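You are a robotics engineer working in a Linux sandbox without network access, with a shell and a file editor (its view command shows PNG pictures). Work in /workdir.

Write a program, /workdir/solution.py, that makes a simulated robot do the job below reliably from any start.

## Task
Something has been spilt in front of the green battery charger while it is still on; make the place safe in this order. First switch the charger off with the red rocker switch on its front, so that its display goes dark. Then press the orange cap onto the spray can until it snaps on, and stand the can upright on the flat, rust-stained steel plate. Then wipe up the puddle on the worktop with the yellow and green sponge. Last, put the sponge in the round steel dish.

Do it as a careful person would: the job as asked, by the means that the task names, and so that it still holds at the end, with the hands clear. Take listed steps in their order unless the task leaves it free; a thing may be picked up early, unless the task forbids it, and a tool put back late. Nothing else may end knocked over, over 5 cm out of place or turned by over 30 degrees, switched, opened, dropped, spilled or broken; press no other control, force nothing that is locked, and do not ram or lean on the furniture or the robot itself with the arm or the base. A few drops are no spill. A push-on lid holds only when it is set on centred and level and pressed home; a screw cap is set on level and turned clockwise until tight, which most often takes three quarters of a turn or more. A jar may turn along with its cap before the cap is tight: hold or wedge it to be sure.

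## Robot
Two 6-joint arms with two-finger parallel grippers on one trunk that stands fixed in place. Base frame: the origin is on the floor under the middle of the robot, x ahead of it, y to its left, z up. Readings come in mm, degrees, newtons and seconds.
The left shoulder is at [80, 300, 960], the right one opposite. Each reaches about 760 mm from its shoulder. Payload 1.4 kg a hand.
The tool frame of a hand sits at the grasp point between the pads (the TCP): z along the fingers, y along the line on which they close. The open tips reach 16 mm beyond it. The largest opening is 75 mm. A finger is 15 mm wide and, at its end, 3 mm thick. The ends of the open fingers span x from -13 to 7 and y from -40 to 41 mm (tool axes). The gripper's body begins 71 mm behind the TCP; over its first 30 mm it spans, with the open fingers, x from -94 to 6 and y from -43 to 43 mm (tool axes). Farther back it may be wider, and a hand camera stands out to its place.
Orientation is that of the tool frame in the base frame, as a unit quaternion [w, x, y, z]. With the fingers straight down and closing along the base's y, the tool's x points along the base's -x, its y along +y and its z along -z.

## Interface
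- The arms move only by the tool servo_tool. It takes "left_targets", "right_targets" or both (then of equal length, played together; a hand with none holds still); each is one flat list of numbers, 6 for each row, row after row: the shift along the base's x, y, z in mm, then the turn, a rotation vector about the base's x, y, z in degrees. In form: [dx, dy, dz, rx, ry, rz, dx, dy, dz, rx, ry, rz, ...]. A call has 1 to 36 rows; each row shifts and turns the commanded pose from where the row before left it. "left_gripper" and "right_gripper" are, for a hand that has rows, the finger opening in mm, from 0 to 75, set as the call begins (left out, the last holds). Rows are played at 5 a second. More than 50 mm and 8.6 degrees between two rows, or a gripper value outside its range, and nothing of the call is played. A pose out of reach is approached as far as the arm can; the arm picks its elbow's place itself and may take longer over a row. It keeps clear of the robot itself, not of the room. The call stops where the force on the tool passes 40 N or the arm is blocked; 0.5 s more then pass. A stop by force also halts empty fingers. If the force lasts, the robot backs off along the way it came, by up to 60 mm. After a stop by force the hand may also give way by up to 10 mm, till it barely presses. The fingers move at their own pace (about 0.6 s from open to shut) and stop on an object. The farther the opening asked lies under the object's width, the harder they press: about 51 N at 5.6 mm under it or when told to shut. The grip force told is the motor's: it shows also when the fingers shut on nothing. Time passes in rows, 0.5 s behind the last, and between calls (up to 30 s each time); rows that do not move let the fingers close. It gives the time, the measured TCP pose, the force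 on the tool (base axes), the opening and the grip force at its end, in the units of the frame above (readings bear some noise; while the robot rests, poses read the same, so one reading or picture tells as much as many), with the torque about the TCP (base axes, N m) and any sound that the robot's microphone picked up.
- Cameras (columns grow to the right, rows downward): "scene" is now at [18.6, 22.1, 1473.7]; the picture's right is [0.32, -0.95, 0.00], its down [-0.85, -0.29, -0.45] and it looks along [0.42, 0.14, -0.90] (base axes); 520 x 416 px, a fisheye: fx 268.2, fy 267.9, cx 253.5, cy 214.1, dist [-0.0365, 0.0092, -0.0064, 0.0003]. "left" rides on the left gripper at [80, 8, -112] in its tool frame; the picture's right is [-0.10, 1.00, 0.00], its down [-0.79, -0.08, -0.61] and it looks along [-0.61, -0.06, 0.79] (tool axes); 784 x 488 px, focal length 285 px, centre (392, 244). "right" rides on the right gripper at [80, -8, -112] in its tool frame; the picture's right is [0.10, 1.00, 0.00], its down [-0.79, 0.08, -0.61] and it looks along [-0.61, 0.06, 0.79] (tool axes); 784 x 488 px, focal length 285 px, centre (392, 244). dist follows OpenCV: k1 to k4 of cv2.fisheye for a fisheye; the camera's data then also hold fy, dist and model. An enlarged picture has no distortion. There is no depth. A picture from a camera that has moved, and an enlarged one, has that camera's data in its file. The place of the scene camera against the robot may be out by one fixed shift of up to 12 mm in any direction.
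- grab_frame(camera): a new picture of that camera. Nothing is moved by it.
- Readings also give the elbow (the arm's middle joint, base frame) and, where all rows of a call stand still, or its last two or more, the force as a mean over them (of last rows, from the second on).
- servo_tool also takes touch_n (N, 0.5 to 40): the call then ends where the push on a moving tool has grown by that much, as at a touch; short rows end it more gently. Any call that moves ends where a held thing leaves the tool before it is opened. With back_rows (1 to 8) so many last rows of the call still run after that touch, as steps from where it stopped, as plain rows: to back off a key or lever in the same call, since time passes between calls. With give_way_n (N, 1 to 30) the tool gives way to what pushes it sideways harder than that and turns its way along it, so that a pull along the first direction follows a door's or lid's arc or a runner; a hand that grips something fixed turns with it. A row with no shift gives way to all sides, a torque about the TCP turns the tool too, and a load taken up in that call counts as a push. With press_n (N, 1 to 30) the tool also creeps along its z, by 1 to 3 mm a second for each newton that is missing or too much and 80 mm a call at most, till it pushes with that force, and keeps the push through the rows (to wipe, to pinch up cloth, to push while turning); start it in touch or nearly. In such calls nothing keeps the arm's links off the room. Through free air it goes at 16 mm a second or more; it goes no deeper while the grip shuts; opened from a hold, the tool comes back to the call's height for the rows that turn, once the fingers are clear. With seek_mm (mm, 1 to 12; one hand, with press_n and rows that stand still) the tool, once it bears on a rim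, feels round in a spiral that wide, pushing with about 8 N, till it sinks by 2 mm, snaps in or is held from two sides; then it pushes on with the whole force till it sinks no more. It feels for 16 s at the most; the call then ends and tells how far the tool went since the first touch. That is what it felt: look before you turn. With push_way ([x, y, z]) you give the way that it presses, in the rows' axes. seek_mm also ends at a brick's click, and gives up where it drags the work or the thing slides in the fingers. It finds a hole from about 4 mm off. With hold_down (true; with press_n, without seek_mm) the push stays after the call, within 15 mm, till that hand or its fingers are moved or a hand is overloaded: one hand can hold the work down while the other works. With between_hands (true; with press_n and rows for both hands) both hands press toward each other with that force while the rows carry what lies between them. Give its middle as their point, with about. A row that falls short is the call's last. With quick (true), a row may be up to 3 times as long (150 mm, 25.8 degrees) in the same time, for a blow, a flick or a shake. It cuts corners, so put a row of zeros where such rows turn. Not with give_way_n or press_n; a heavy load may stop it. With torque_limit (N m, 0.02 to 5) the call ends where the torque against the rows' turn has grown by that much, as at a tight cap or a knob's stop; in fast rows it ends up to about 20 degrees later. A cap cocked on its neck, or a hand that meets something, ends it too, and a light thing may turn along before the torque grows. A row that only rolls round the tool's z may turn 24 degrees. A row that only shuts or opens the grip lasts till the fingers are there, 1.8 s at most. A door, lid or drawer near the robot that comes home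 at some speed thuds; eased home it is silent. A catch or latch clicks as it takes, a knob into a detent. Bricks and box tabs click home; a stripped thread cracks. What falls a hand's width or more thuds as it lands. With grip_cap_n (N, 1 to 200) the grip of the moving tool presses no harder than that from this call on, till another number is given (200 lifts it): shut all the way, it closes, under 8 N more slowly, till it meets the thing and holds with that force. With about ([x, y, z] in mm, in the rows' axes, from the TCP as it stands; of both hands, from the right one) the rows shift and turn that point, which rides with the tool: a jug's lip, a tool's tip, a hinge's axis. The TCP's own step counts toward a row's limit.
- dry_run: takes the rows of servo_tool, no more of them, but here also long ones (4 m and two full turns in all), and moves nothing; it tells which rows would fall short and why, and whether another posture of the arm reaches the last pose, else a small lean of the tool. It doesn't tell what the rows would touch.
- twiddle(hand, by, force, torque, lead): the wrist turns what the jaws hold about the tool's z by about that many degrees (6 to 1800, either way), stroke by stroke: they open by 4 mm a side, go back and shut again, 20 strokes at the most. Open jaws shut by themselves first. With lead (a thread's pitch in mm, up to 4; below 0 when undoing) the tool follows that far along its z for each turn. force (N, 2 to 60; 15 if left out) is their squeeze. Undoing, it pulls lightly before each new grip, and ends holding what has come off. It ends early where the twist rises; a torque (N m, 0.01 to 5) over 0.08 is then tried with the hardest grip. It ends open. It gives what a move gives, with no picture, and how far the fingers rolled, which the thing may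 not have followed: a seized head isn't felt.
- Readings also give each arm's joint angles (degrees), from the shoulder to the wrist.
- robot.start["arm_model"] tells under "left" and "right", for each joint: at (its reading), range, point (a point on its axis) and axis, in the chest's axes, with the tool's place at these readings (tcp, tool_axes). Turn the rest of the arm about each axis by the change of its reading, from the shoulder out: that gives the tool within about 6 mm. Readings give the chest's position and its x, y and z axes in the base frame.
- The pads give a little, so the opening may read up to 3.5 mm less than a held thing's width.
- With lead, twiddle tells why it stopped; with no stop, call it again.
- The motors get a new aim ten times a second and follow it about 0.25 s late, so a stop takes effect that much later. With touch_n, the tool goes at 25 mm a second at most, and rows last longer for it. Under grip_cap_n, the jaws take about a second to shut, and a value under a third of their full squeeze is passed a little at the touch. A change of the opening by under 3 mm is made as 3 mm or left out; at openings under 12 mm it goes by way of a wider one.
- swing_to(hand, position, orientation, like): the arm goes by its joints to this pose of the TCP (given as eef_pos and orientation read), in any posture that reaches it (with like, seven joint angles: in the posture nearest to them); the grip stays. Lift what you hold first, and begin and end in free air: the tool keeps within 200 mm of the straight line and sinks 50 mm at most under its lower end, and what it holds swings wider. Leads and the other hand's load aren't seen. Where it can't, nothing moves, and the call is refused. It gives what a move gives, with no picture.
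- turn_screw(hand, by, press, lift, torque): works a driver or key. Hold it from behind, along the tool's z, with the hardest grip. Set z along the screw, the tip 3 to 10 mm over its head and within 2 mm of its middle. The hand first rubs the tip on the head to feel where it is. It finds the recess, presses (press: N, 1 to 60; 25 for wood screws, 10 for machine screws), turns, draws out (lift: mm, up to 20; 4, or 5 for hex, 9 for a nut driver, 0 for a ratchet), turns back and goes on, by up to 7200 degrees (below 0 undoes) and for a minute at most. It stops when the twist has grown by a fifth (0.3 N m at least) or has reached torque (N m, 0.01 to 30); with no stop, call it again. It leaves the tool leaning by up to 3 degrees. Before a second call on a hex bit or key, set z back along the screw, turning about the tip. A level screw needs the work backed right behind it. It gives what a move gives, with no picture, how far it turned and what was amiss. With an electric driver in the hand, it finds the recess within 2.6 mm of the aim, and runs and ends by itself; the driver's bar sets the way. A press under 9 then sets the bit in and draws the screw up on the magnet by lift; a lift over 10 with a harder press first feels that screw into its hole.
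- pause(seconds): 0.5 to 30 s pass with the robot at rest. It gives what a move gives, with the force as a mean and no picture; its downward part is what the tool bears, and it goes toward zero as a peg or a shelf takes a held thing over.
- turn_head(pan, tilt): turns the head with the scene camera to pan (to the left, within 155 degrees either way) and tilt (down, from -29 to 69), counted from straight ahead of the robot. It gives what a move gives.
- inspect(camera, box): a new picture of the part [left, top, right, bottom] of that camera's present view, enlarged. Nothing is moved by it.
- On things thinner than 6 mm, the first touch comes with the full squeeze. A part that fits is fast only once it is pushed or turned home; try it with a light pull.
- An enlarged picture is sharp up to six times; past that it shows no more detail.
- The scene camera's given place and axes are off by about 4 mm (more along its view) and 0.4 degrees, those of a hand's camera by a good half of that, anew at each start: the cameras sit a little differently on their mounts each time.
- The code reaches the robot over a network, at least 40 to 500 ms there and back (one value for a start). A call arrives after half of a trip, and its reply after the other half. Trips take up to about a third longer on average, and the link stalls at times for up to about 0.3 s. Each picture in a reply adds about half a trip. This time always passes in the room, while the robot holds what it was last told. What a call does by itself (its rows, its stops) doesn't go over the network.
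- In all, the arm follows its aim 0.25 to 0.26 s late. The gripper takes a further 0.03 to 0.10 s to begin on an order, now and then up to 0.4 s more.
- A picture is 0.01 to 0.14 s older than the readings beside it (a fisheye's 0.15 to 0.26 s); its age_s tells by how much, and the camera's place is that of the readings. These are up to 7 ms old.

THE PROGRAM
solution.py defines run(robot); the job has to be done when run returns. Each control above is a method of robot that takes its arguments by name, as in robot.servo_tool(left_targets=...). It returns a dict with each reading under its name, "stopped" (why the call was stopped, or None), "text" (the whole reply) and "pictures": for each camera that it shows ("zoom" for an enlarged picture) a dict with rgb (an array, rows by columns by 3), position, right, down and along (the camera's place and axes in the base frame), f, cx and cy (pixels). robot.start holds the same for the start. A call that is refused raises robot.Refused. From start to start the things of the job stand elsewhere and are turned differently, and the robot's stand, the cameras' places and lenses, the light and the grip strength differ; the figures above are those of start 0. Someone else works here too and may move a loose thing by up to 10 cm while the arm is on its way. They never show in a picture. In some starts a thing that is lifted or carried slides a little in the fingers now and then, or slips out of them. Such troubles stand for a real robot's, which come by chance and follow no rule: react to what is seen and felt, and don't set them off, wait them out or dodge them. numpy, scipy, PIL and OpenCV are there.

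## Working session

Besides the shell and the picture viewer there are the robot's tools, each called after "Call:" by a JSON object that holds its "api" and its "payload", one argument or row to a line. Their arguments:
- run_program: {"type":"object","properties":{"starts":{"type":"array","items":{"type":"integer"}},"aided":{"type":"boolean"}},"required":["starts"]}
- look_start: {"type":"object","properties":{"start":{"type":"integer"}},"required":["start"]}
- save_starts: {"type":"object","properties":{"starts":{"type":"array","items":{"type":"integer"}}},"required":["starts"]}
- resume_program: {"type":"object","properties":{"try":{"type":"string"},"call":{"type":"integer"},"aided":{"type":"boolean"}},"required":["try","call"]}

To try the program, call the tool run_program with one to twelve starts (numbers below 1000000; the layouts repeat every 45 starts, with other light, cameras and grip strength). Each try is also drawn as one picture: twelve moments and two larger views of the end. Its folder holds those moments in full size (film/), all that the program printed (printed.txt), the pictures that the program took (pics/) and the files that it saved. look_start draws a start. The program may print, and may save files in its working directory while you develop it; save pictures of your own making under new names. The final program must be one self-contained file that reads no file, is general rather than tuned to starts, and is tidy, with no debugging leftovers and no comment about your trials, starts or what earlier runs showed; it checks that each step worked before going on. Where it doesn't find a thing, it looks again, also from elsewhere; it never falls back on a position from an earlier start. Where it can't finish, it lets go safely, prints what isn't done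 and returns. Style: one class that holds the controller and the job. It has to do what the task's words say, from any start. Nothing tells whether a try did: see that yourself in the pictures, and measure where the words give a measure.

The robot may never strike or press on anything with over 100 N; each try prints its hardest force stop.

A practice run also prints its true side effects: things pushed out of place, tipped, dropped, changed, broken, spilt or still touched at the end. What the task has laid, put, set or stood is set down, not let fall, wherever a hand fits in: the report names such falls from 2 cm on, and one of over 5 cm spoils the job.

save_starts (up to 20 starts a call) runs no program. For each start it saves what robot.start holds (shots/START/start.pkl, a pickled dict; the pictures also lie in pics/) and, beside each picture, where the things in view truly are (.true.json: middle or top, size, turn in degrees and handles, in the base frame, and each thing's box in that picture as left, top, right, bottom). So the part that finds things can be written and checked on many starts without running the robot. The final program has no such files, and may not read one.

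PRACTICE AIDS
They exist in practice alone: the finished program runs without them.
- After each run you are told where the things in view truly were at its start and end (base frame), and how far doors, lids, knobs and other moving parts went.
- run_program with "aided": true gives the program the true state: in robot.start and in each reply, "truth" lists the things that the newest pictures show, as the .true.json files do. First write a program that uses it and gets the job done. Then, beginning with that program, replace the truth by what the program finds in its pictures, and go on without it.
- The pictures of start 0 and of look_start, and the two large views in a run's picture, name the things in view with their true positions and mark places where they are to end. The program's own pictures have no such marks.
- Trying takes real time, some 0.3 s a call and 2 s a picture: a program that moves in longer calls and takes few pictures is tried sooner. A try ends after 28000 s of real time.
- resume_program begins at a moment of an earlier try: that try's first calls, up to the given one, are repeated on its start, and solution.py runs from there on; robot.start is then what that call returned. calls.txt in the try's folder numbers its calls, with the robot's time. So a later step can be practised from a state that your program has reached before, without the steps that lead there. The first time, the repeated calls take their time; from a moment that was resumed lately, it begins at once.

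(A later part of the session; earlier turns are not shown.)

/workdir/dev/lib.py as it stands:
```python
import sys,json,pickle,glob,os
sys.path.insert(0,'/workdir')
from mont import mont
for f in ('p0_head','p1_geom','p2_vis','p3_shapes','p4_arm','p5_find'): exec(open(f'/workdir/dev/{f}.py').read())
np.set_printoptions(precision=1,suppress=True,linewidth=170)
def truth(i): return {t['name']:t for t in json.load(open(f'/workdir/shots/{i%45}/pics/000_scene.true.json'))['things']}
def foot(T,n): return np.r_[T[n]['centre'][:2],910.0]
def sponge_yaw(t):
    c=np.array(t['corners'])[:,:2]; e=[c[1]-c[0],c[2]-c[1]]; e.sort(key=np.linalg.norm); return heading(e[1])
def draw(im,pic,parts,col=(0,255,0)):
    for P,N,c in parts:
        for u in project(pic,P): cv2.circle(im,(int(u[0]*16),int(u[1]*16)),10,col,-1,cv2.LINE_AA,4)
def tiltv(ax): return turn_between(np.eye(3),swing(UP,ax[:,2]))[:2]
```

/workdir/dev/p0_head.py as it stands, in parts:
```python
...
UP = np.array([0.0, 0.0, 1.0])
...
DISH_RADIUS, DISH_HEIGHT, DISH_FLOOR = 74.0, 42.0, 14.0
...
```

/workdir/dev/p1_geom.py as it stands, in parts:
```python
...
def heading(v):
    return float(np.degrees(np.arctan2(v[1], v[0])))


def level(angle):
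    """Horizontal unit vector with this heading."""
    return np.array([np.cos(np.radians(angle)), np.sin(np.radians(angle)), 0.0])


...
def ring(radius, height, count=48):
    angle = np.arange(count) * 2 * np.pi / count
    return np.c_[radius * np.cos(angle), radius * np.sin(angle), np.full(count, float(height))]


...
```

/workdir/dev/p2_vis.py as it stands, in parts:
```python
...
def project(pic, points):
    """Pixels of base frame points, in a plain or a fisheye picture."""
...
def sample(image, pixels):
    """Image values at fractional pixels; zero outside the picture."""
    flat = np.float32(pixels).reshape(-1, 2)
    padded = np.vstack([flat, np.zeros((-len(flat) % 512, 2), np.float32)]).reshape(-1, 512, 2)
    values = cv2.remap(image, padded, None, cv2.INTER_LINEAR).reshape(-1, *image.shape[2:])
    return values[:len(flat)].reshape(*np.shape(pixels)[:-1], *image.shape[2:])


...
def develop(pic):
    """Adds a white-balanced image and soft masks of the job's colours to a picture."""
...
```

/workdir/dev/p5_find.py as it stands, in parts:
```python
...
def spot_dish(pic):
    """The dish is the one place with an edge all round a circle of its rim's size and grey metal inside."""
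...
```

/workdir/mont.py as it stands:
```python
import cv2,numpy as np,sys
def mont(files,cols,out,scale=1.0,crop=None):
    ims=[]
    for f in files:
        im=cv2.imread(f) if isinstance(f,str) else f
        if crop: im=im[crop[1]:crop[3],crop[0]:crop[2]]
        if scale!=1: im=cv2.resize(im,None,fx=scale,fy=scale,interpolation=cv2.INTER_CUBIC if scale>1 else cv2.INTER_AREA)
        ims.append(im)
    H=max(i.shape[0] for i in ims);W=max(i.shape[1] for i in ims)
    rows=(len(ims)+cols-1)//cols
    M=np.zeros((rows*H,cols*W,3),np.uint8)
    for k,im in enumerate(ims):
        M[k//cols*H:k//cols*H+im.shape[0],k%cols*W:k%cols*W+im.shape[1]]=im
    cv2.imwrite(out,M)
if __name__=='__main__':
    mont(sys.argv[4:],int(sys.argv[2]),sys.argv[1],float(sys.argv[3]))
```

View /workdir/v/m1.png

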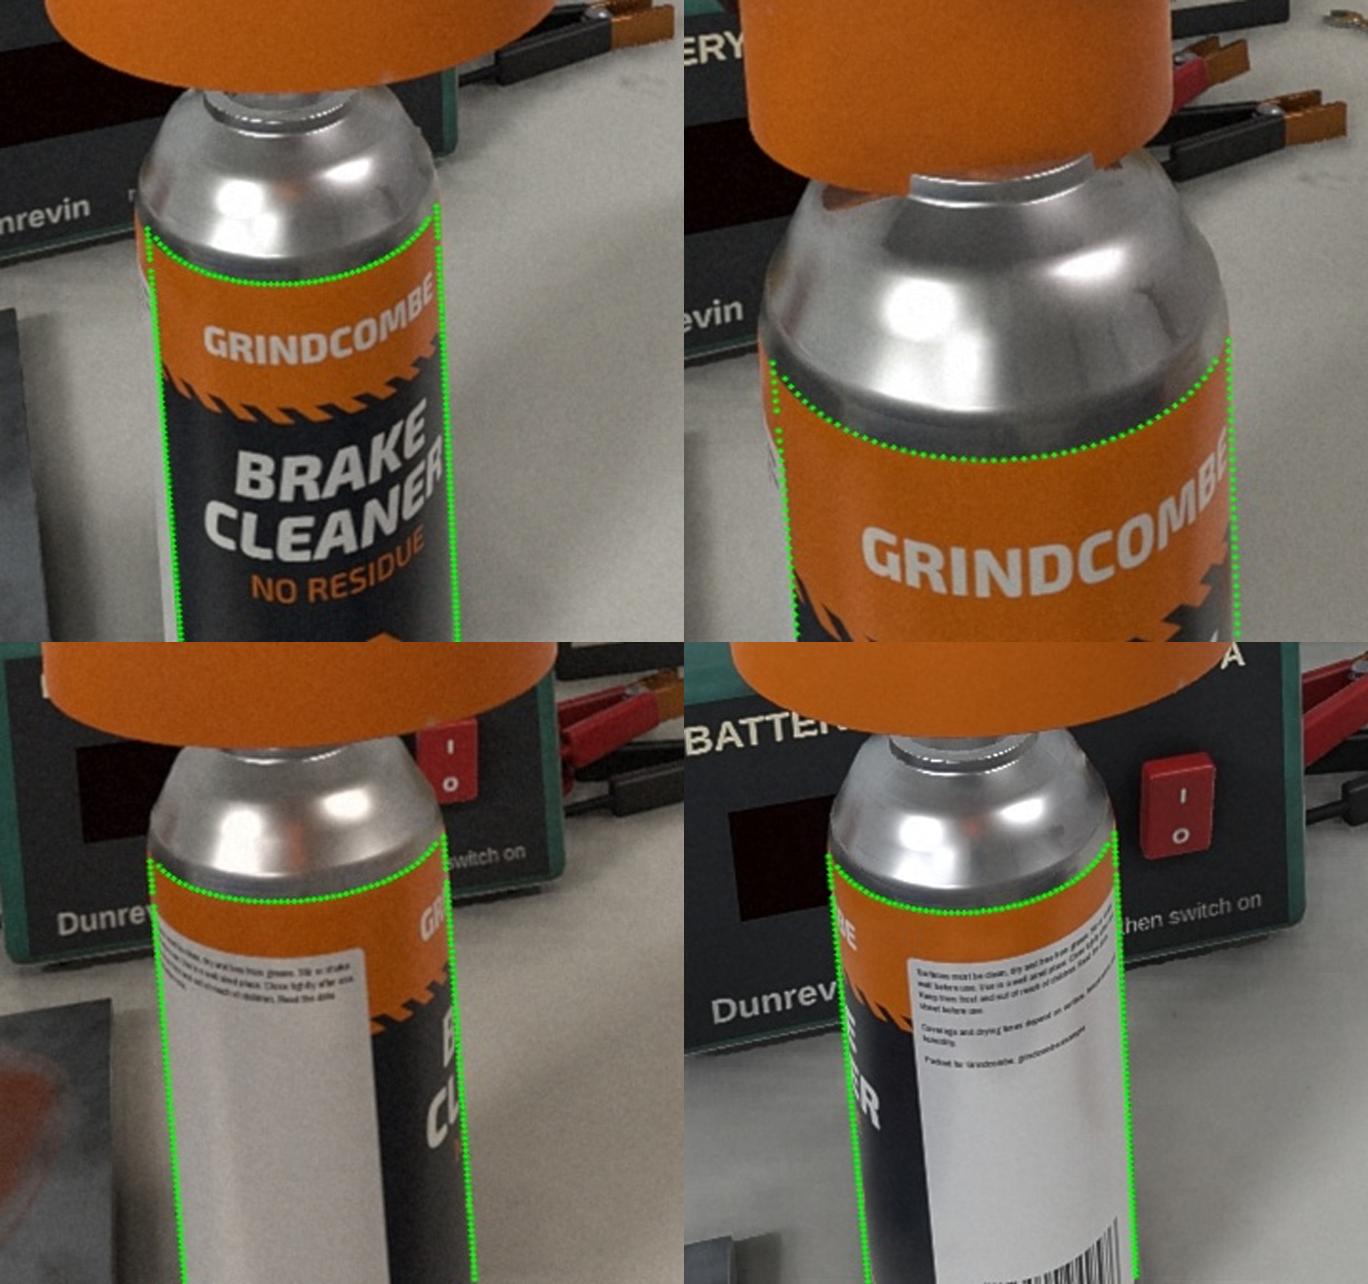

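```bash
cd /workdir && grep -n "STEP wipe" runs/032_start31/log.txt; sed -n '/STEP stow_sponge/,$p' runs/032_start31/log.txt | cut -c1-200; echo ======; sed -n '/STEP wipe/,$p' runs/032_start35/log.txt | cut -c1-230; grep -h RECHECK runs/032_*/log.txt
```

```text
95:STEP wipe
STEP stow_sponge
RECHECK sc51 dish None
t207 stow_sponge/travel n3 [0.4 -28.5 30.6] > [621.1 -253.5 1021.6] op33 g9 SETTLE x1 w9 miss [-0.9 -0.8 1.4 -0.2 -0.1 -0. ] bias [1.9 0.7 8.2]
t209 stow_sponge/travel n8 [-6.2 -120.3 -1.5] > [615.1 -374.1 1024.3] op33 g9 SETTLE x1 w9 miss [-0.9 -0.6 -0.2 -0.8 0. -0.2] bias [1.9 0.7 8.2]
t210 stow_sponge/travel n3 [-0. 1. -31.3] > [614.3 -373.8 993.7] op33 g9 SETTLE x1 w9 miss [-0.1 -0.9 0.4 -0.6 -0.2 -0.1] bias [1.9 0.7 8.2]
t212 stow_sponge/set_down n5 [0.3 0.2 -41.5] > [619. -373.6 975.8] op33 g9
t213 stow_sponge/set_down n4 [-4.5 -1. -14.1] > [619.4 -374.9 972.4] op33 g9
t215 stow_sponge/set_down n4 [-4.8 0.5 -11.] > [619.5 -373.4 969.8] op33 g9
t216 stow_sponge/set_down n4 [-4.9 -1.8 -3.] > [618.4 -373.2 965.8] op33 g9 SETTLE x4 w3.5 miss [-4.2 -1.5 -5.7 0.2 2.7 -0.6] bias [-15.7 -2.5 -20. ]
t222 set_down/press n26 [0.3 0.2 -4.3] > [608.8 -367.3 945.2] op33 g8
t224 release/grip n5 [0. 0. 0.] > [608.3 -366.1 945.1] op75 g0
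t225 set_down/release n5 [-9.3 7. 50.4] > [590.3 -367.7 967.6] op75 g0
t228 park/travel n4 [-36.3 10. 56.9] > [556.7 -361.4 1029.7] op75 g0
t228 park/travel n2 [16.3 2.6 14.] > [568.5 -360.7 1053.1] op75 g0 SETTLE x2 w9 miss [ 4.1 1.9 -0.9 0. -0.  0.3] bias [-1.4 -0.2 0.2]
t232 park/travel n14 [-335.6 -160.4 57.5] > [237.4 -520.6 1109.3] op75 g0 SETTLE x1 w9 miss [ 2.6 0.6 0.7 0. -0.2 -0.3] bias [-1.4 -0.2 0.2]
SURVEY sc55 456.0 charger [750.9 238.2] -2; capped can [583. 369.6] 0; plate [567.2 368.1] -0; sponge [610.9 -359.4] 176; dish [595.5 -484.] 0;
TROUBLE stow_sponge RuntimeError('the sponge is not in the dish')
STEP regroup
t236 regroup/grip n5 [0. 0. 0.] > [238.9 520.5 1110.5] op75 g0
t238 regroup/grip n5 [0. 0. 0.] > [237.1 -520.7 1108.9] op75 g0
STEP stow_sponge
SURVEY sc58 456.0 charger [751.4 238.5] -2; capped can [583. 369.6] 0; plate [569.4 366.1] -0; sponge [610.9 -359.4] 176; dish [595.5 -484.] 0;
t247 grasp_sponge/grip n5 [0. 0. 0.] > [237.3 -512. 1124.1] op75 g0
t251 grasp_sponge/travel n14 [309.1 157.2 -120.9] > [542.7 -356.4 1002.1] op75 g0 SETTLE x1 w9 miss [ 1.4 2.4 0.1 -0.1 0.3 -0. ] bias [-1.4 -0.2 0.2]
fit59_sponge grasp_sponge/sight d [5.8 9.1 21.7] rot [1.4 -4.4 -0.5] share 0.89 shift [ -0.2 -7.3 -16.2] skew [-1.4 4.4 0. ]
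t253 take_sponge/grasp_sponge n6 [23.5 5.6 -32.4] > [568.6 -358.1 959.7] op75 g0 SETTLE x1 w4 miss [ 2.7 2.3 0.5 -0.1 0.1 0. ] bias [-1.4 -0.2 0.2]
fit60_sponge grasp_sponge/sight d [0.2 0.9 0.1] rot [0.1 -0.2 0.5] share 0.84 shift [ -0.2 -8.1 -16.2] skew [-1.5 4.5 -0. ]
t255 take_sponge/grasp_sponge n5 [0. 0.9 -0.] > [569.9 -356.4 959.6] op75 g0 SETTLE x1 w1.8 miss [ 1.4 0.3 0.6 -0. -0.1 0. ] bias [-1.4 -0.2 0.2]
fit61_sponge grasp_sponge/sight d [-0. -0.2 0.1] rot [-0. -0. -0.] share 0.86 shift [ -0.2 -7.9 -16.3] skew [-1.5 4.5 -0. ]
t256 take_sponge/grasp_sponge n5 [-0.4 -0.3 -27.8] > [568.8 -356.3 931.5] op75 g0
t258 take_up/grip n5 [0. 0. 0.] > [569.6 -356.2 931.7] op45 g4
t259 take_sponge/grasp_sponge n3 [-0.4 -0.2 30.1] > [566.5 -355.4 944.] op44 g4
t261 stow_sponge/take_sponge n6 [5.8 28.9 -15.7] > [574.8 -326.2 945.9] op44 g4 SETTLE x1 w4 miss [ 1.9 0.1 0.8 0.1 -0.4 0.2] bias [-1.4 -0.2 0.2]
t263 take_sponge/set_down n4 [-0.1 0.3 -5.] > [573.4 -327.2 940.1] op44 g4
t264 take_sponge/set_down n5 [3. 0.9 1.4] > [577.3 -326.6 942.9] op44 g4 SETTLE x2 w3.5 miss [-0.6 0.6 -1.2 -0.  0.  0.1] bias [1.6 0.9 1.7]
t270 set_down/press n26 [0.5 -0.6 -8.8] > [577.9 -326.3 932.5] op45 g3
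t272 release/grip n5 [0. 0. 0.] > [577. -326.3 931.3] op74 g0
t273 set_down/release n5 [0.5 0.3 59.2] > [578. -325.9 974.8] op74 g0
t278 park/travel n15 [-338.5 -193.1 126.8] > [242.4 -520. 1108.4] op74 g0 SETTLE x1 w9 miss [-2.4 -0.  1.6 -0.1 0. -0.2] bias [1.6 0.9 1.7]
SURVEY sc65 456.0 charger [751.1 238.3] -2; capped can [582.9 369.5] 0; plate [569.4 366.2] -0; sponge [621.2 -330.8] 175; dish [595.5 -484.] 0;
t282 grasp_sponge/grip n5 [0. 0. 0.] > [242.3 -520. 1108.7] op74 g0
t286 grasp_sponge/travel n15 [358.4 192.5 -110.8] > [597.3 -329.2 1004.8] op74 g0 SETTLE x1 w9 miss [-3.6 0.9 -3.2 0.1 0.6 0.1] bias [1.6 0.9 1.7]
fit66_sponge grasp_sponge/sight d [-1. 1.8 1.1] rot [0.6 -0. -0.] share 0.88 shift [ 0.8 -8.7 -17.4] skew [-2.1 4.6 -0. ]
t288 take_sponge/grasp_sponge n6 [22.9 -2.6 -47.3] > [621.2 -330.3 962.6] op74 g0 SETTLE x1 w4 miss [-0.1 -0.5 -2.6 0.1 0.5 -0.1] bias [1.6 0.9 1.7]
fit67_sponge grasp_sponge/sight d [0.5 -1.8 -0.8] rot [-0.3 0.4 -0.3] share 0.84 shift [ -0.1 -7.2 -16.5] skew [-1.8 4.1 -0. ]
t290 take_sponge/grasp_sponge n4 [0.8 -3.2 -0.8] > [621.4 -329.6 962.1] op74 g0
t291 take_sponge/grasp_sponge n4 [-0.3 -1.8 -1.8] > [622.4 -330.9 962.] op74 g0
t293 take_sponge/grasp_sponge n4 [-1.2 -0.1 -0.4] > [621.1 -331.6 959.9] op74 g0 SETTLE x3 w1.8 miss [ 0.  0.8 0.2 0.1 -0. -0. ] bias [ 0.2 -0.1 -1.8]
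fit68_sponge grasp_sponge/sight d [0.2 -2.1 0.1] rot [-0.1 -0. -0.3] share 0.78 shift [ -0.2 -5.2 -16.7] skew [-1.6 4.2 -0. ]
t294 take_sponge/grasp_sponge n5 [-0.2 -2.4 -29.1] > [620.6 -330.5 930.4] op74 g0
t296 take_up/grip n5 [0. 0. 0.] > [624.1 -330.7 933.3] op33 g11
t298 take_sponge/grasp_sponge n3 [4. 0. 32.7] > [622.1 -331.6 943.2] op33 g9
RECHECK sc70 dish None
t300 stow_sponge/travel n6 [-13.5 -30.4 73.3] > [611.6 -361.7 1016.3] op33 g10
t302 stow_sponge/travel n2 [2.3 1.8 10.4] > [611.7 -360.9 1024.5] op33 g10 SETTLE x2 w9 miss [ 0.2 0.5 2.1 -0. -0.4 0.1] bias [0.4 1. 7.4]
t304 stow_sponge/travel n8 [-13. -127.1 -26.8] > [595.8 -488.3 1012.8] op33 g10 SETTLE x1 w9 miss [ 2.6 0.9 -4.5 0.1 0.5 0.3] bias [0.4 1. 7.4]
t305 stow_sponge/travel n3 [-1. 5.6 -21.2] > [596.6 -486.5 996.3] op33 g10 SETTLE x1 w9 miss [ 1.8 2. -5.  0.3 0.6 0. ] bias [0.4 1. 7.4]
t307 stow_sponge/set_down n6 [-0.5 0.2 -34.] > [597.5 -484. 964.] op33 g10
t308 stow_sponge/set_down n4 [0.7 -0.5 -6.] > [598.6 -484.6 958.] op33 g9 SETTLE x2 w3.5 miss [-0.2 0.1 -0.7 0.2 -0.2 -0. ] bias [1.2 0.6 1.4]
t314 set_down/press n26 [0.1 -0. -9.3] > [600.7 -485.2 951.5] op33 g10
t316 release/grip n5 [0. 0. 0.] > [600.8 -485.2 951.4] op75 g0
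t317 set_down/release n5 [2.2 -0.6 65.] > [603.2 -485.4 996.9] op75 g0
t321 park/travel n14 [-362.2 -34.4 106.4] > [238.5 -518.6 1109.9] op75 g0 SETTLE x1 w9 miss [ 1.5 -1.4 0.1 -0.1 -0.3 -0.3] bias [1.2 0.6 1.4]
SURVEY sc74 456.0 charger [751.1 238.3] -2; capped can [583. 369.6] 0; plate [569.4 366.2] -0; sponge [614.5 -498.7] 162; dish [594. -482.5] 0;
======
STEP wipe
SURVEY sc41 500.0 sponge [534.5 -128.] 98; charger [779. 277.1] 0; capped can [620.6 405.6] -0; plate [606.8 401.8] -0; dish [579. -281.5] 0;
WET sc42 (1304, array([591., -70.]), array([646.5, -1.]))
t163 grasp_sponge/grip n5 [0. 0. 0.] > [235.9 -524.1 1111.4] op75 g0
t169 grasp_sponge/travel n21 [287.3 376.2 -99.5] > [524.2 -148.8 1015.6] op75 g0 SETTLE x1 w9 miss [ 5.9 0.6 -1.3 0.4 -0.1 0.2] bias [0. 0. 0.]
fit43_sponge grasp_sponge/sight d [6.8 -1.3 1.9] rot [-0.8 1.3 -0.1] share 0.99 shift [-9.1 -0.2 -2.6] skew [ 0.8 -1.3 0. ]
t171 take_sponge/grasp_sponge n6 [13.5 17.9 -44.1] > [529.7 -130.1 961.9] op75 g0
t173 take_sponge/grasp_sponge n5 [3.5 1.1 3.2] > [533.9 -128.4 962.4] op75 g0 SETTLE x2 w4 miss [-0.3 -0.8 2.8 0.2 -0.2 0. ] bias [3.5 0.9 3. ]
fit44_sponge grasp_sponge/sight d [0.3 -0.1 0.7] rot [-0. -0.3 -0.3] share 1.00 shift [-9.1 -0.1 -3.3] skew [ 0.8 -1. -0. ]
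t175 take_sponge/grasp_sponge n5 [0.2 -0.6 0.7] > [533.1 -127.5 963.8] op75 g0
t176 take_sponge/grasp_sponge n5 [1. -2.5 1.3] > [532.8 -127.9 966.3] op75 g0
t178 take_sponge/grasp_sponge n4 [1.2 -1.9 -1.] > [535. -129.5 962.8] op75 g0
t179 take_sponge/grasp_sponge n5 [-1.6 0.7 2.2] > [531.5 -129.6 961.8] op75 g0 SETTLE x4 w1.8 miss [ 2.1 0.5 3.4 0.2 -0.8 -0. ] bias [ 5.4 -1.  8.4]
fit45_sponge grasp_sponge/sight d [1.1 -1.3 0.3] rot [0. -0.1 -0.2] share 1.00 shift [-10.1  1.3 -3.6] skew [ 0.8 -0.9 -0. ]
t181 take_sponge/grasp_sponge n5 [3. -1.9 -24.8] > [534.3 -129.6 940.4] op75 g0
t183 take_up/grip n5 [0. 0. 0.] > [534.2 -130. 941.6] op45 g4
t184 take_sponge/grasp_sponge n3 [-0.3 -1.2 21.3] > [533.5 -131.5 967.5] op44 g4
t192 wipe/take_sponge n35 [36. 5.5 -1.4] > [570.9 -128.4 959.3] op44 g4 SETTLE x1 w4 miss [-0.9 0.8 -2.7 -0.4 0.4 0. ] bias [ 5.4 -1.  8.4]
t194 take_sponge/set_down n4 [-0. -0. -5.] > [570.2 -128.5 952.4] op44 g4 SETTLE x1 w3.5 miss [-0.2 0.9 -0.8 -0.4 -0.  0.2] bias [ 5.4 -1.  8.4]
t199 set_down/press n26 [0.2 -0.9 -9.2] > [571.1 -128.4 947.9] op44 g4
t201 release/grip n5 [0. 0. 0.] > [571.2 -128.4 948.1] op74 g0
SHORT ["right hand out of reach, approached as far as the arm can: row 4 (row 4: the arm can't take that pose from this posture; short by 5.0 mm and 0.0 degrees)"]
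SHORT ["right hand out of reach, approached as far as the arm can: row 1 (row 1: the arm can't take that pose from this posture; short by 19.0 mm and 1.0 degrees)"]
t203 set_down/release n5 [-0.8 -0.7 59.4] > [570.5 -128.8 995.6] op74 g0
TROUBLE wipe RuntimeError('the right arm does not reach so far')
STEP regroup
t205 regroup/grip n5 [0. 0. 0.] > [240.4 520. 1112.6] op75 g0
t206 regroup/grip n5 [0. 0. 0.] > [571. -128.7 996.8] op74 g0
t212 park/travel n19 [-329.8 -392.9 132.] > [234.2 -520.5 1121.4] op74 g0
t213 park/travel n2 [5.7 0.5 -19.2] > [241.2 -520.9 1107.1] op74 g0 SETTLE x2 w9 miss [-1.2 0.9 2.9 -0.5 -0.3 -0.1] bias [10.6 -0.5 -1.8]
STEP wipe
SURVEY sc49 500.0 sponge [568.5 -129.5] 174; charger [779.3 277.3] 0; capped can [620.7 405.6] -0; plate [606.8 401.7] -0; dish [579. -281.5] 0;
t218 grasp_sponge/grip n5 [0. 0. 0.] > [251.3 -521.9 1109.9] op74 g0
t222 grasp_sponge/travel n18 [278.5 400.3 -108.9] > [529.8 -126. 999.6] op74 g0 SETTLE x1 w9 miss [-2.6 0.7 2. -0.4 -0.4 -0.1] bias [10.6 -0.5 -1.8]
fit50_sponge grasp_sponge/sight d [5.8 2.8 -0.2] rot [-0.5 1. -0.3] share 0.99 shift [-7.4 -3.6 -0.6] skew [ 0.5 -1.1 0. ]
t225 take_sponge/grasp_sponge n6 [32.6 -3.9 -47.3] > [557.9 -128.2 958.4] op74 g0 SETTLE x1 w4 miss [-3.3 0.2 1.7 -0.8 -0.2 -0.2] bias [10.6 -0.5 -1.8]
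fit51_sponge grasp_sponge/sight d [0.4 -1.5 -0.3] rot [-0.3 0.1 -0.6] share 0.83 shift [-7.9 -2.3 -0.3] skew [ 0.8 -1.1 -0. ]
t226 take_sponge/grasp_sponge n5 [-0.1 0.1 1.9] > [556.4 -127.6 958.9] op74 g0
t228 take_sponge/grasp_sponge n5 [-1.8 0.3 1.] > [555.2 -129.2 957.8] op74 g0
t230 take_sponge/grasp_sponge n5 [-0.7 2.1 1.8] > [555.3 -128.1 958.2] op74 g0
t231 take_sponge/grasp_sponge n5 [-0.6 0.4 1.6] > [555.4 -127.7 960.6] op74 g0 SETTLE x4 w1.8 miss [-0.8 -0.1 -0.6 -0.2 -0. -0.1] bias [7.9 0.7 2.9]
fit52_sponge grasp_sponge/sight d [-0.9 1.7 -0.1] rot [0. 0. 0.2] share 0.83 shift [-7. -4. -0.2] skew [ 0.8 -1.1 -0. ]
t233 take_sponge/grasp_sponge n5 [-1.1 0.9 -29.8] > [555. -128.4 936.] op74 g0
STOP stopped in row 2 (right hand): the held thing left the tool; the comma
t236 take_up/grip n5 [0. 0. 0.] > [561.9 -126.4 940.7] op33 g7
t237 take_sponge/grasp_sponge n3 [8.1 1.9 39.7] > [566.2 -124.2 965.7] op33 g7
t239 scrub/travel n3 [17.2 11.4 19.] > [581.9 -111.2 988.4] op33 g7 SETTLE x1 w9 miss [-3.8 -1.5 -1.1 0.1 -0.4 0.3] bias [7.9 0.7 2.9]
t241 scrub/travel n5 [26.9 -2. 7.9] > [606.8 -113.6 996.] op33 g6 SETTLE x1 w9 miss [-4.5 -2. -3.3 0.  0.1 0.3] bias [7.9 0.7 2.9]
t242 scrub/travel n4 [27. 3.3 -27.2] > [636.8 -110.4 969.4] op33 g6 SETTLE x1 w9 miss [-7.4 -1.6 -3.7 0.1 0.3 0.2] bias [7.9 0.7 2.9]
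t265 wipe/scrub n105 [26.3 12.9 2.2] > [663.5 -98.5 973.7] op33 g6
t267 scrub/travel n5 [-8.8 -49.8 44.6] > [655.7 -145.6 1001.5] op33 g7
t268 scrub/travel n2 [-0.3 -0.9 12.8] > [655.5 -146.2 1014.5] op33 g7 SETTLE x2 w9 miss [-3.1 -1.2 -1.5 0.  0.6 0. ] bias [ 4.9 -0.9 13.2]
t270 scrub/travel n3 [3.6 -29.6 -12.3] > [658.8 -178.3 1002.5] op33 g7 SETTLE x1 w9 miss [-2.8 1.5 -1.8 0.  0.4 0.6] bias [ 4.9 -0.9 13.2]
WET sc56 None
STEP stow_sponge
RECHECK sc57 dish (array([0., 0.]), 0.58)
t272 stow_sponge/travel n3 [-10.1 -21.9 26.3] > [648.6 -197.9 1028.2] op33 g7 SETTLE x1 w9 miss [-0.1 0.8 1.6 -0.1 -0.4 -0.1] bias [ 4.9 -0.9 13.2]
t274 stow_sponge/travel n7 [-74.6 -81.8 0.9] > [573. -280.6 1035.2] op33 g7 SETTLE x1 w9 miss [-1.  1.1 -6.5 -0.1 0.8 -0.2] bias [ 4.9 -0.9 13.2]
t275 stow_sponge/travel n3 [0.5 1.3 -35.5] > [574.7 -280.5 1012.1] op33 g7
t276 stow_sponge/travel n2 [-2.5 2.2 -13.6] > [573.1 -279.1 995.7] op33 g7 SETTLE x2 w9 miss [-1.1 -0.4 3. -0.2 -0.1 -0.1] bias [2.4 0.1 1.2]
t278 stow_sponge/set_down n5 [-0.5 -0.1 -34.] > [572. -279.2 964.] op33 g7 SETTLE x1 w3.5 miss [-0. -0.3 0.7 -0.1 -0.1 0.1] bias [2.4 0.1 1.2]
t284 set_down/press n26 [-0.1 0.3 -10.7] > [574.1 -279.1 953.6] op33 g7
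t286 release/grip n5 [0. 0. 0.] > [574. -278.9 953.4] op75 g0
t288 set_down/release n5 [2.5 0.3 60.3] > [572.7 -278.6 999.2] op75 g0
t292 park/travel n16 [-335.2 -240. 104.8] > [242. -518.1 1109.9] op75 g0 SETTLE x1 w9 miss [-2. -1.9 0.1 -0.5 0.3 0.4] bias [2.4 0.1 1.2]
SURVEY sc61 500.0 charger [779.1 277.1] 0; capped can [620.7 405.6] -0; plate [606.7 401.7] -0; sponge [599.4 -283.3] 3; dish [562.5 -256.] 0;
TROUBLE stow_sponge RuntimeError('the sponge is not in the dish')
STEP regroup
t297 regroup/grip n5 [0. 0. 0.] > [259. 536.5 1116.5] op75 g0
t298 regroup/grip n5 [0. 0. 0.] > [241.7 -517.8 1110.7] op75 g0
STEP stow_sponge
SURVEY sc64 500.0 charger [779.2 277.2] 0; capped can [620.6 405.6] -0; plate [606.6 401.6] -0; sponge [599.4 -283.3] 3; dish [562.5 -256.] 0;
TROUBLE stow_sponge RuntimeError('there is no free way to the sponge')
STEP regroup
t307 regroup/grip n5 [0. 0. 0.] > [259. 536.5 1116.5] op75 g0
t308 regroup/grip n5 [0. 0. 0.] > [248.5 -513.8 1111.8] op75 g0
STEP stow_sponge
SURVEY sc67 500.0 charger [778.9 277.] 0; capped can [620.7 405.6] -0; plate [606.7 401.7] -0; sponge [599.4 -283.3] 3; dish [562.5 -256.] 0;
TROUBLE stow_sponge RuntimeError('there is no free way to the sponge')
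STEP regroup
t316 regroup/grip n5 [0. 0. 0.] > [259. 536.5 1116.5] op75 g0
t318 regroup/grip n5 [0. 0. 0.] > [248.4 -514. 1112.1] op75 g0
STEP stow_sponge
SURVEY sc70 500.0 charger [779.2 277.2] 0; capped can [620.7 405.6] -0; plate [606.7 401.7] -0; sponge [599.4 -283.3] 3; dish [562.5 -256.] 0;
TROUBLE stow_sponge RuntimeError('there is no free way to the sponge')
STEP regroup
t326 regroup/grip n5 [0. 0. 0.] > [259. 536.5 1116.5] op75 g0
t328 regroup/grip n5 [0. 0. 0.] > [248.4 -514.2 1112.7] op75 g0
STEP stow_sponge
SURVEY sc73 500.0 charger [779.2 277.2] 0; capped can [620.6 405.6] -0; plate [606.7 401.7] -0; sponge [599.4 -283.3] 3; dish [562.5 -256.] 0;
TROUBLE stow_sponge RuntimeError('there is no free way to the sponge')
STEP regroup
t336 regroup/grip n5 [0. 0. 0.] > [259. 536.5 1116.5] op75 g0
t338 regroup/grip n5 [0. 0. 0.] > [248.4 -514.2 1113.1] op75 g0
STEP let_go
RECHECK sc29 plate (array([-0.1, 0.1]), np.float64(0.72))
RECHECK sc51 dish None
RECHECK sc29 plate (array([-0.2, -0.1]), np.float64(0.88))
RECHECK sc50 dish None
RECHECK sc29 plate (array([0.3, 0.]), np.float64(0.88))
RECHECK sc51 dish None
RECHECK sc29 plate (array([-8.1, 0.1]), np.float64(0.54))
RECHECK sc51 dish None
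RECHECK sc70 dish None
RECHECK sc29 plate (array([-0.4, -0.2]), np.float64(0.82))
RECHECK sc57 dish None
RECHECK sc29 plate (array([4.5, 3.6]), np.float64(0.82))
RECHECK sc50 dish None
RECHECK sc29 plate (array([-2.3, -1.7]), np.float64(0.56))
RECHECK sc57 dish (array([0., 0.]), 0.58)
RECHECK sc29 plate (array([4.3, 3.8]), np.float64(0.88))
RECHECK sc50 dish None
RECHECK sc29 plate (array([4.7, 3.2]), np.float64(0.49))
RECHECK sc57 dish None
RECHECK sc29 plate (array([0.8, 0.1]), np.float64(0.49))
RECHECK sc58 dish None
RECHECK sc29 plate (array([0., -0.]), np.float64(0.86))
RECHECK sc58 dish None
```

View /workdir/runs/032_start31/film.png

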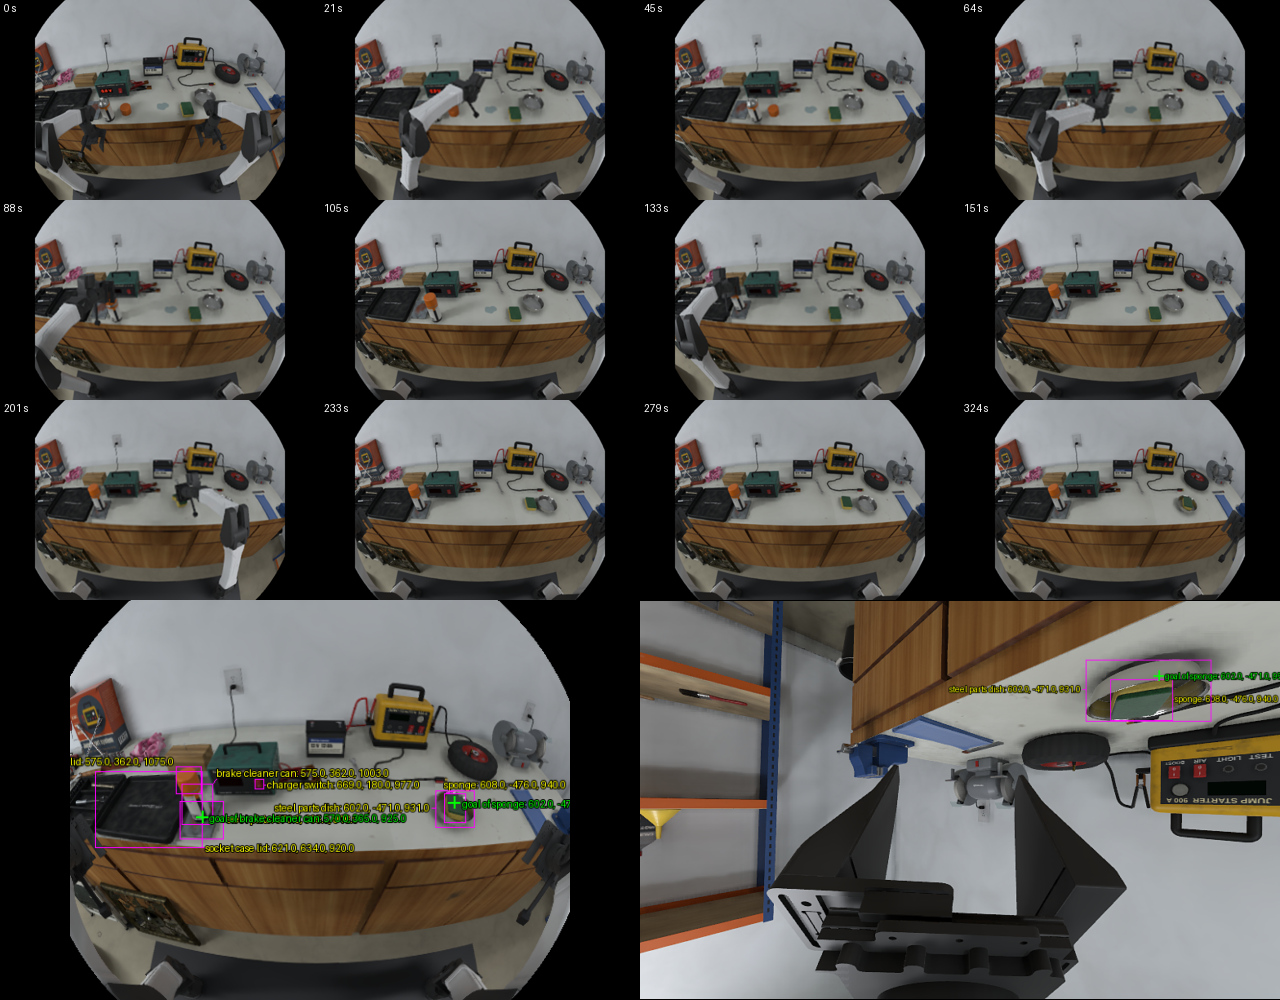

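```bash
cd /workdir && cat > dev/an22.py <<'E'
exec(open('dev/lib.py').read())
ims=[]
for f,c in [('runs/032_start35/sc41.pkl',(579,-281)),('runs/032_start35/sc61.pkl',(579,-281)),('runs/032_start31/sc51.pkl',(612,-372)),('runs/032_start24/sc51.pkl',(660,-280)),('runs/032_start40/sc50.pkl',(711,-354)),('runs/032_start35/sc57.pkl',(579,-281))]:
    pic=develop(pickle.load(open(f,'rb')))
    im=pic['rgb'][...,::-1].copy()
    u=project(pic,np.array([*c,940.])).astype(int)
    s=spot_dish(pic); print(f,im.shape,s and (s[0],s[2]))
    if s:
        for q in project(pic,s[0]+ring(DISH_RADIUS,DISH_HEIGHT)): cv2.circle(im,(int(q[0]),int(q[1])),1,(0,255,0),-1)
    im=cv2.copyMakeBorder(im,200,200,200,200,cv2.BORDER_CONSTANT)
    ims.append(im[u[1]+200-130:u[1]+200+130,u[0]+200-150:u[0]+200+150])
mont(ims,3,'v/m1.png',1.6)
E
python3 dev/an22.py
```

```text
runs/032_start35/sc41.pkl (520, 520, 3) (array([ 579. , -281.5,  910. ]), 0.6646581888198853)
runs/032_start35/sc61.pkl (520, 520, 3) (array([ 562.5, -256. ,  910. ]), 0.7259207963943481)
runs/032_start31/sc51.pkl (520, 520, 3) None
runs/032_start24/sc51.pkl (520, 520, 3) None
runs/032_start40/sc50.pkl (520, 520, 3) None
runs/032_start35/sc57.pkl (520, 520, 3) (array([ 579. , -281.5,  910. ]), 0.5809379816055298)
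```

View /workdir/v/m1.png

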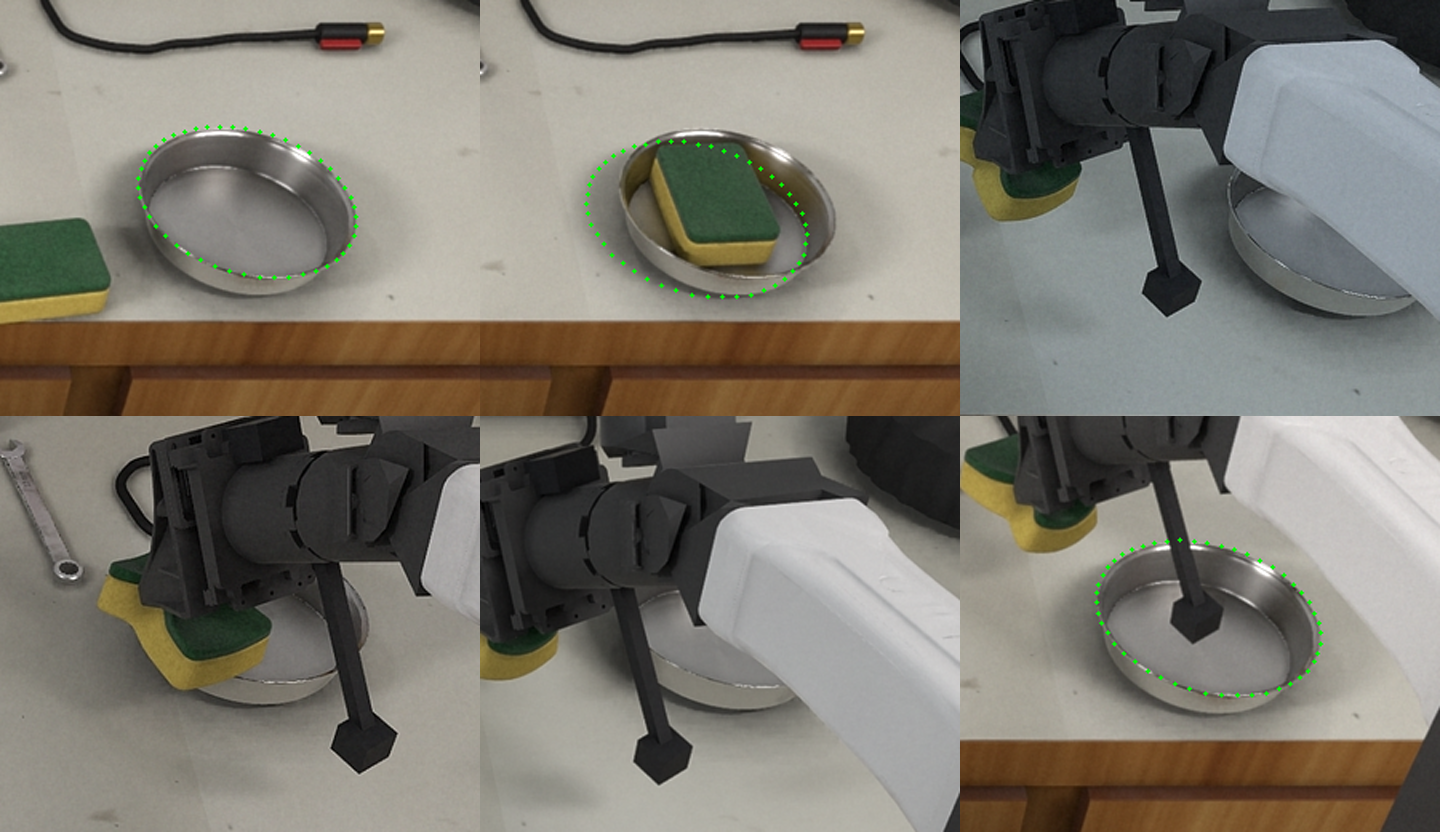

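```bash
cd /workdir && cat > dev/an23.py <<'E'
exec(open('dev/lib.py').read())
def radial_profile(pic,c,h,radii,facing,half):
    out=[]
    ang=facing+np.linspace(-half,half,61)
    d=np.array([level(a) for a in ang])
    sh=np.log(pic['value']+0.05)
    for r in radii:
        a=sample(sh,project(pic,c+d*(r-1)+h*UP)); b=sample(sh,project(pic,c+d*(r+1)+h*UP))
        out.append(np.mean(np.minimum(np.abs(a-b)/0.1,1)))
    return out
radii=np.arange(52,80,1.5); hs=np.arange(-4,24,2)
N=[];F=[]
for d in sorted(glob.glob('runs/032_start*')):
    pic=develop(pickle.load(open(d+'/sc03.pkl','rb')))
    s=spot_dish(pic)
    if not s: print(d); continue
    f=heading(pic['position']-s[0])
    N.append([radial_profile(pic,s[0],h,radii,f,65) for h in hs]); F.append([radial_profile(pic,s[0],h,radii,f+180,75) for h in hs])
np.set_printoptions(precision=0)
print(radii)
for M in (N,F):
    for h,r in zip(hs,np.mean(M,0)): print(f'{h:3d}',(r*100).round())
    print()
E
python3 dev/an23.py
```

```text
[52. 54. 55. 56. 58. 60. 61. 62. 64. 66. 67. 68. 70. 72. 73. 74. 76. 78. 79.]
 -4 [74. 75. 70. 74. 72. 64. 63. 58. 49. 41. 35. 33. 32. 32. 32. 32. 32. 30. 28.]
 -2 [69. 74. 77. 69. 72. 70. 65. 63. 59. 51. 42. 37. 34. 32. 33. 33. 33. 32. 30.]
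  0 [48. 65. 74. 79. 74. 70. 68. 64. 63. 61. 53. 43. 38. 34. 33. 33. 33. 33. 33.]
  2 [29. 41. 60. 76. 81. 79. 68. 65. 64. 63. 62. 55. 45. 38. 35. 34. 33. 34. 33.]
  4 [19. 25. 35. 53. 75. 84. 84. 68. 62. 62. 63. 62. 56. 47. 40. 36. 34. 34. 34.]
  6 [19. 19. 22. 29. 46. 72. 85. 87. 69. 58. 60. 64. 62. 57. 49. 41. 37. 35. 34.]
  8 [20. 20. 19. 20. 25. 39. 68. 86. 89. 71. 59. 57. 64. 62. 57. 50. 43. 38. 36.]
 10 [23. 21. 21. 20. 19. 23. 34. 62. 86. 91. 73. 60. 55. 62. 61. 56. 51. 44. 39.]
 12 [26. 24. 23. 22. 20. 18. 22. 30. 56. 84. 90. 74. 61. 55. 59. 60. 56. 51. 46.]
 14 [33. 28. 25. 24. 22. 21. 19. 21. 29. 51. 79. 88. 75. 66. 56. 55. 58. 55. 51.]
 16 [41. 35. 30. 27. 25. 23. 21. 19. 21. 30. 47. 73. 83. 75. 69. 59. 52. 56. 54.]
 18 [39. 42. 39. 33. 29. 27. 25. 22. 20. 22. 32. 44. 63. 77. 75. 70. 64. 51. 52.]
 20 [34. 39. 42. 43. 37. 32. 27. 26. 23. 21. 25. 33. 41. 55. 70. 75. 70. 66. 53.]
 22 [26. 33. 39. 42. 46. 41. 35. 29. 27. 24. 22. 27. 34. 39. 48. 61. 72. 69. 66.]

 -4 [19. 20. 22. 24. 25. 26. 27. 28. 30. 32. 37. 42. 47. 53. 55. 54. 47. 42. 45.]
 -2 [21. 23. 24. 25. 26. 27. 27. 27. 29. 35. 42. 51. 57. 58. 52. 44. 44. 50. 52.]
  0 [23. 25. 26. 27. 27. 26. 24. 26. 32. 42. 54. 61. 59. 50. 44. 48. 52. 53. 51.]
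  2 [26. 27. 27. 27. 25. 22. 23. 30. 43. 57. 64. 59. 47. 48. 52. 53. 52. 51. 47.]
  4 [27. 27. 26. 24. 21. 21. 30. 45. 59. 64. 55. 50. 54. 54. 52. 50. 49. 40. 30.]
  6 [27. 26. 24. 21. 22. 31. 47. 61. 60. 51. 57. 59. 57. 52. 50. 42. 31. 24. 24.]
  8 [26. 23. 21. 24. 34. 49. 60. 53. 54. 62. 65. 56. 53. 50. 34. 23. 21. 21. 21.]
 10 [23. 23. 27. 38. 51. 55. 53. 58. 63. 69. 57. 55. 43. 27. 20. 18. 17. 17. 19.]
 12 [26. 32. 42. 50. 51. 55. 59. 67. 68. 59. 54. 35. 23. 19. 16. 13. 13. 16. 20.]
 14 [37. 44. 46. 54. 58. 59. 65. 71. 61. 43. 29. 24. 18. 13. 11. 11. 13. 17. 22.]
 16 [43. 49. 54. 60. 59. 66. 71. 58. 34. 27. 23. 17. 12. 10. 10. 11. 15. 20. 25.]
 18 [53. 56. 61. 54. 70. 66. 48. 32. 27. 21. 15. 11. 10. 10. 11. 13. 17. 23. 27.]
 20 [58. 55. 63. 69. 56. 41. 32. 26. 19. 13. 11. 10. 10. 11. 12. 15. 20. 25. 28.]
 22 [56. 65. 61. 47. 38. 31. 24. 17. 12. 10. 10. 11. 12. 12. 14. 18. 22. 26. 29.]
```

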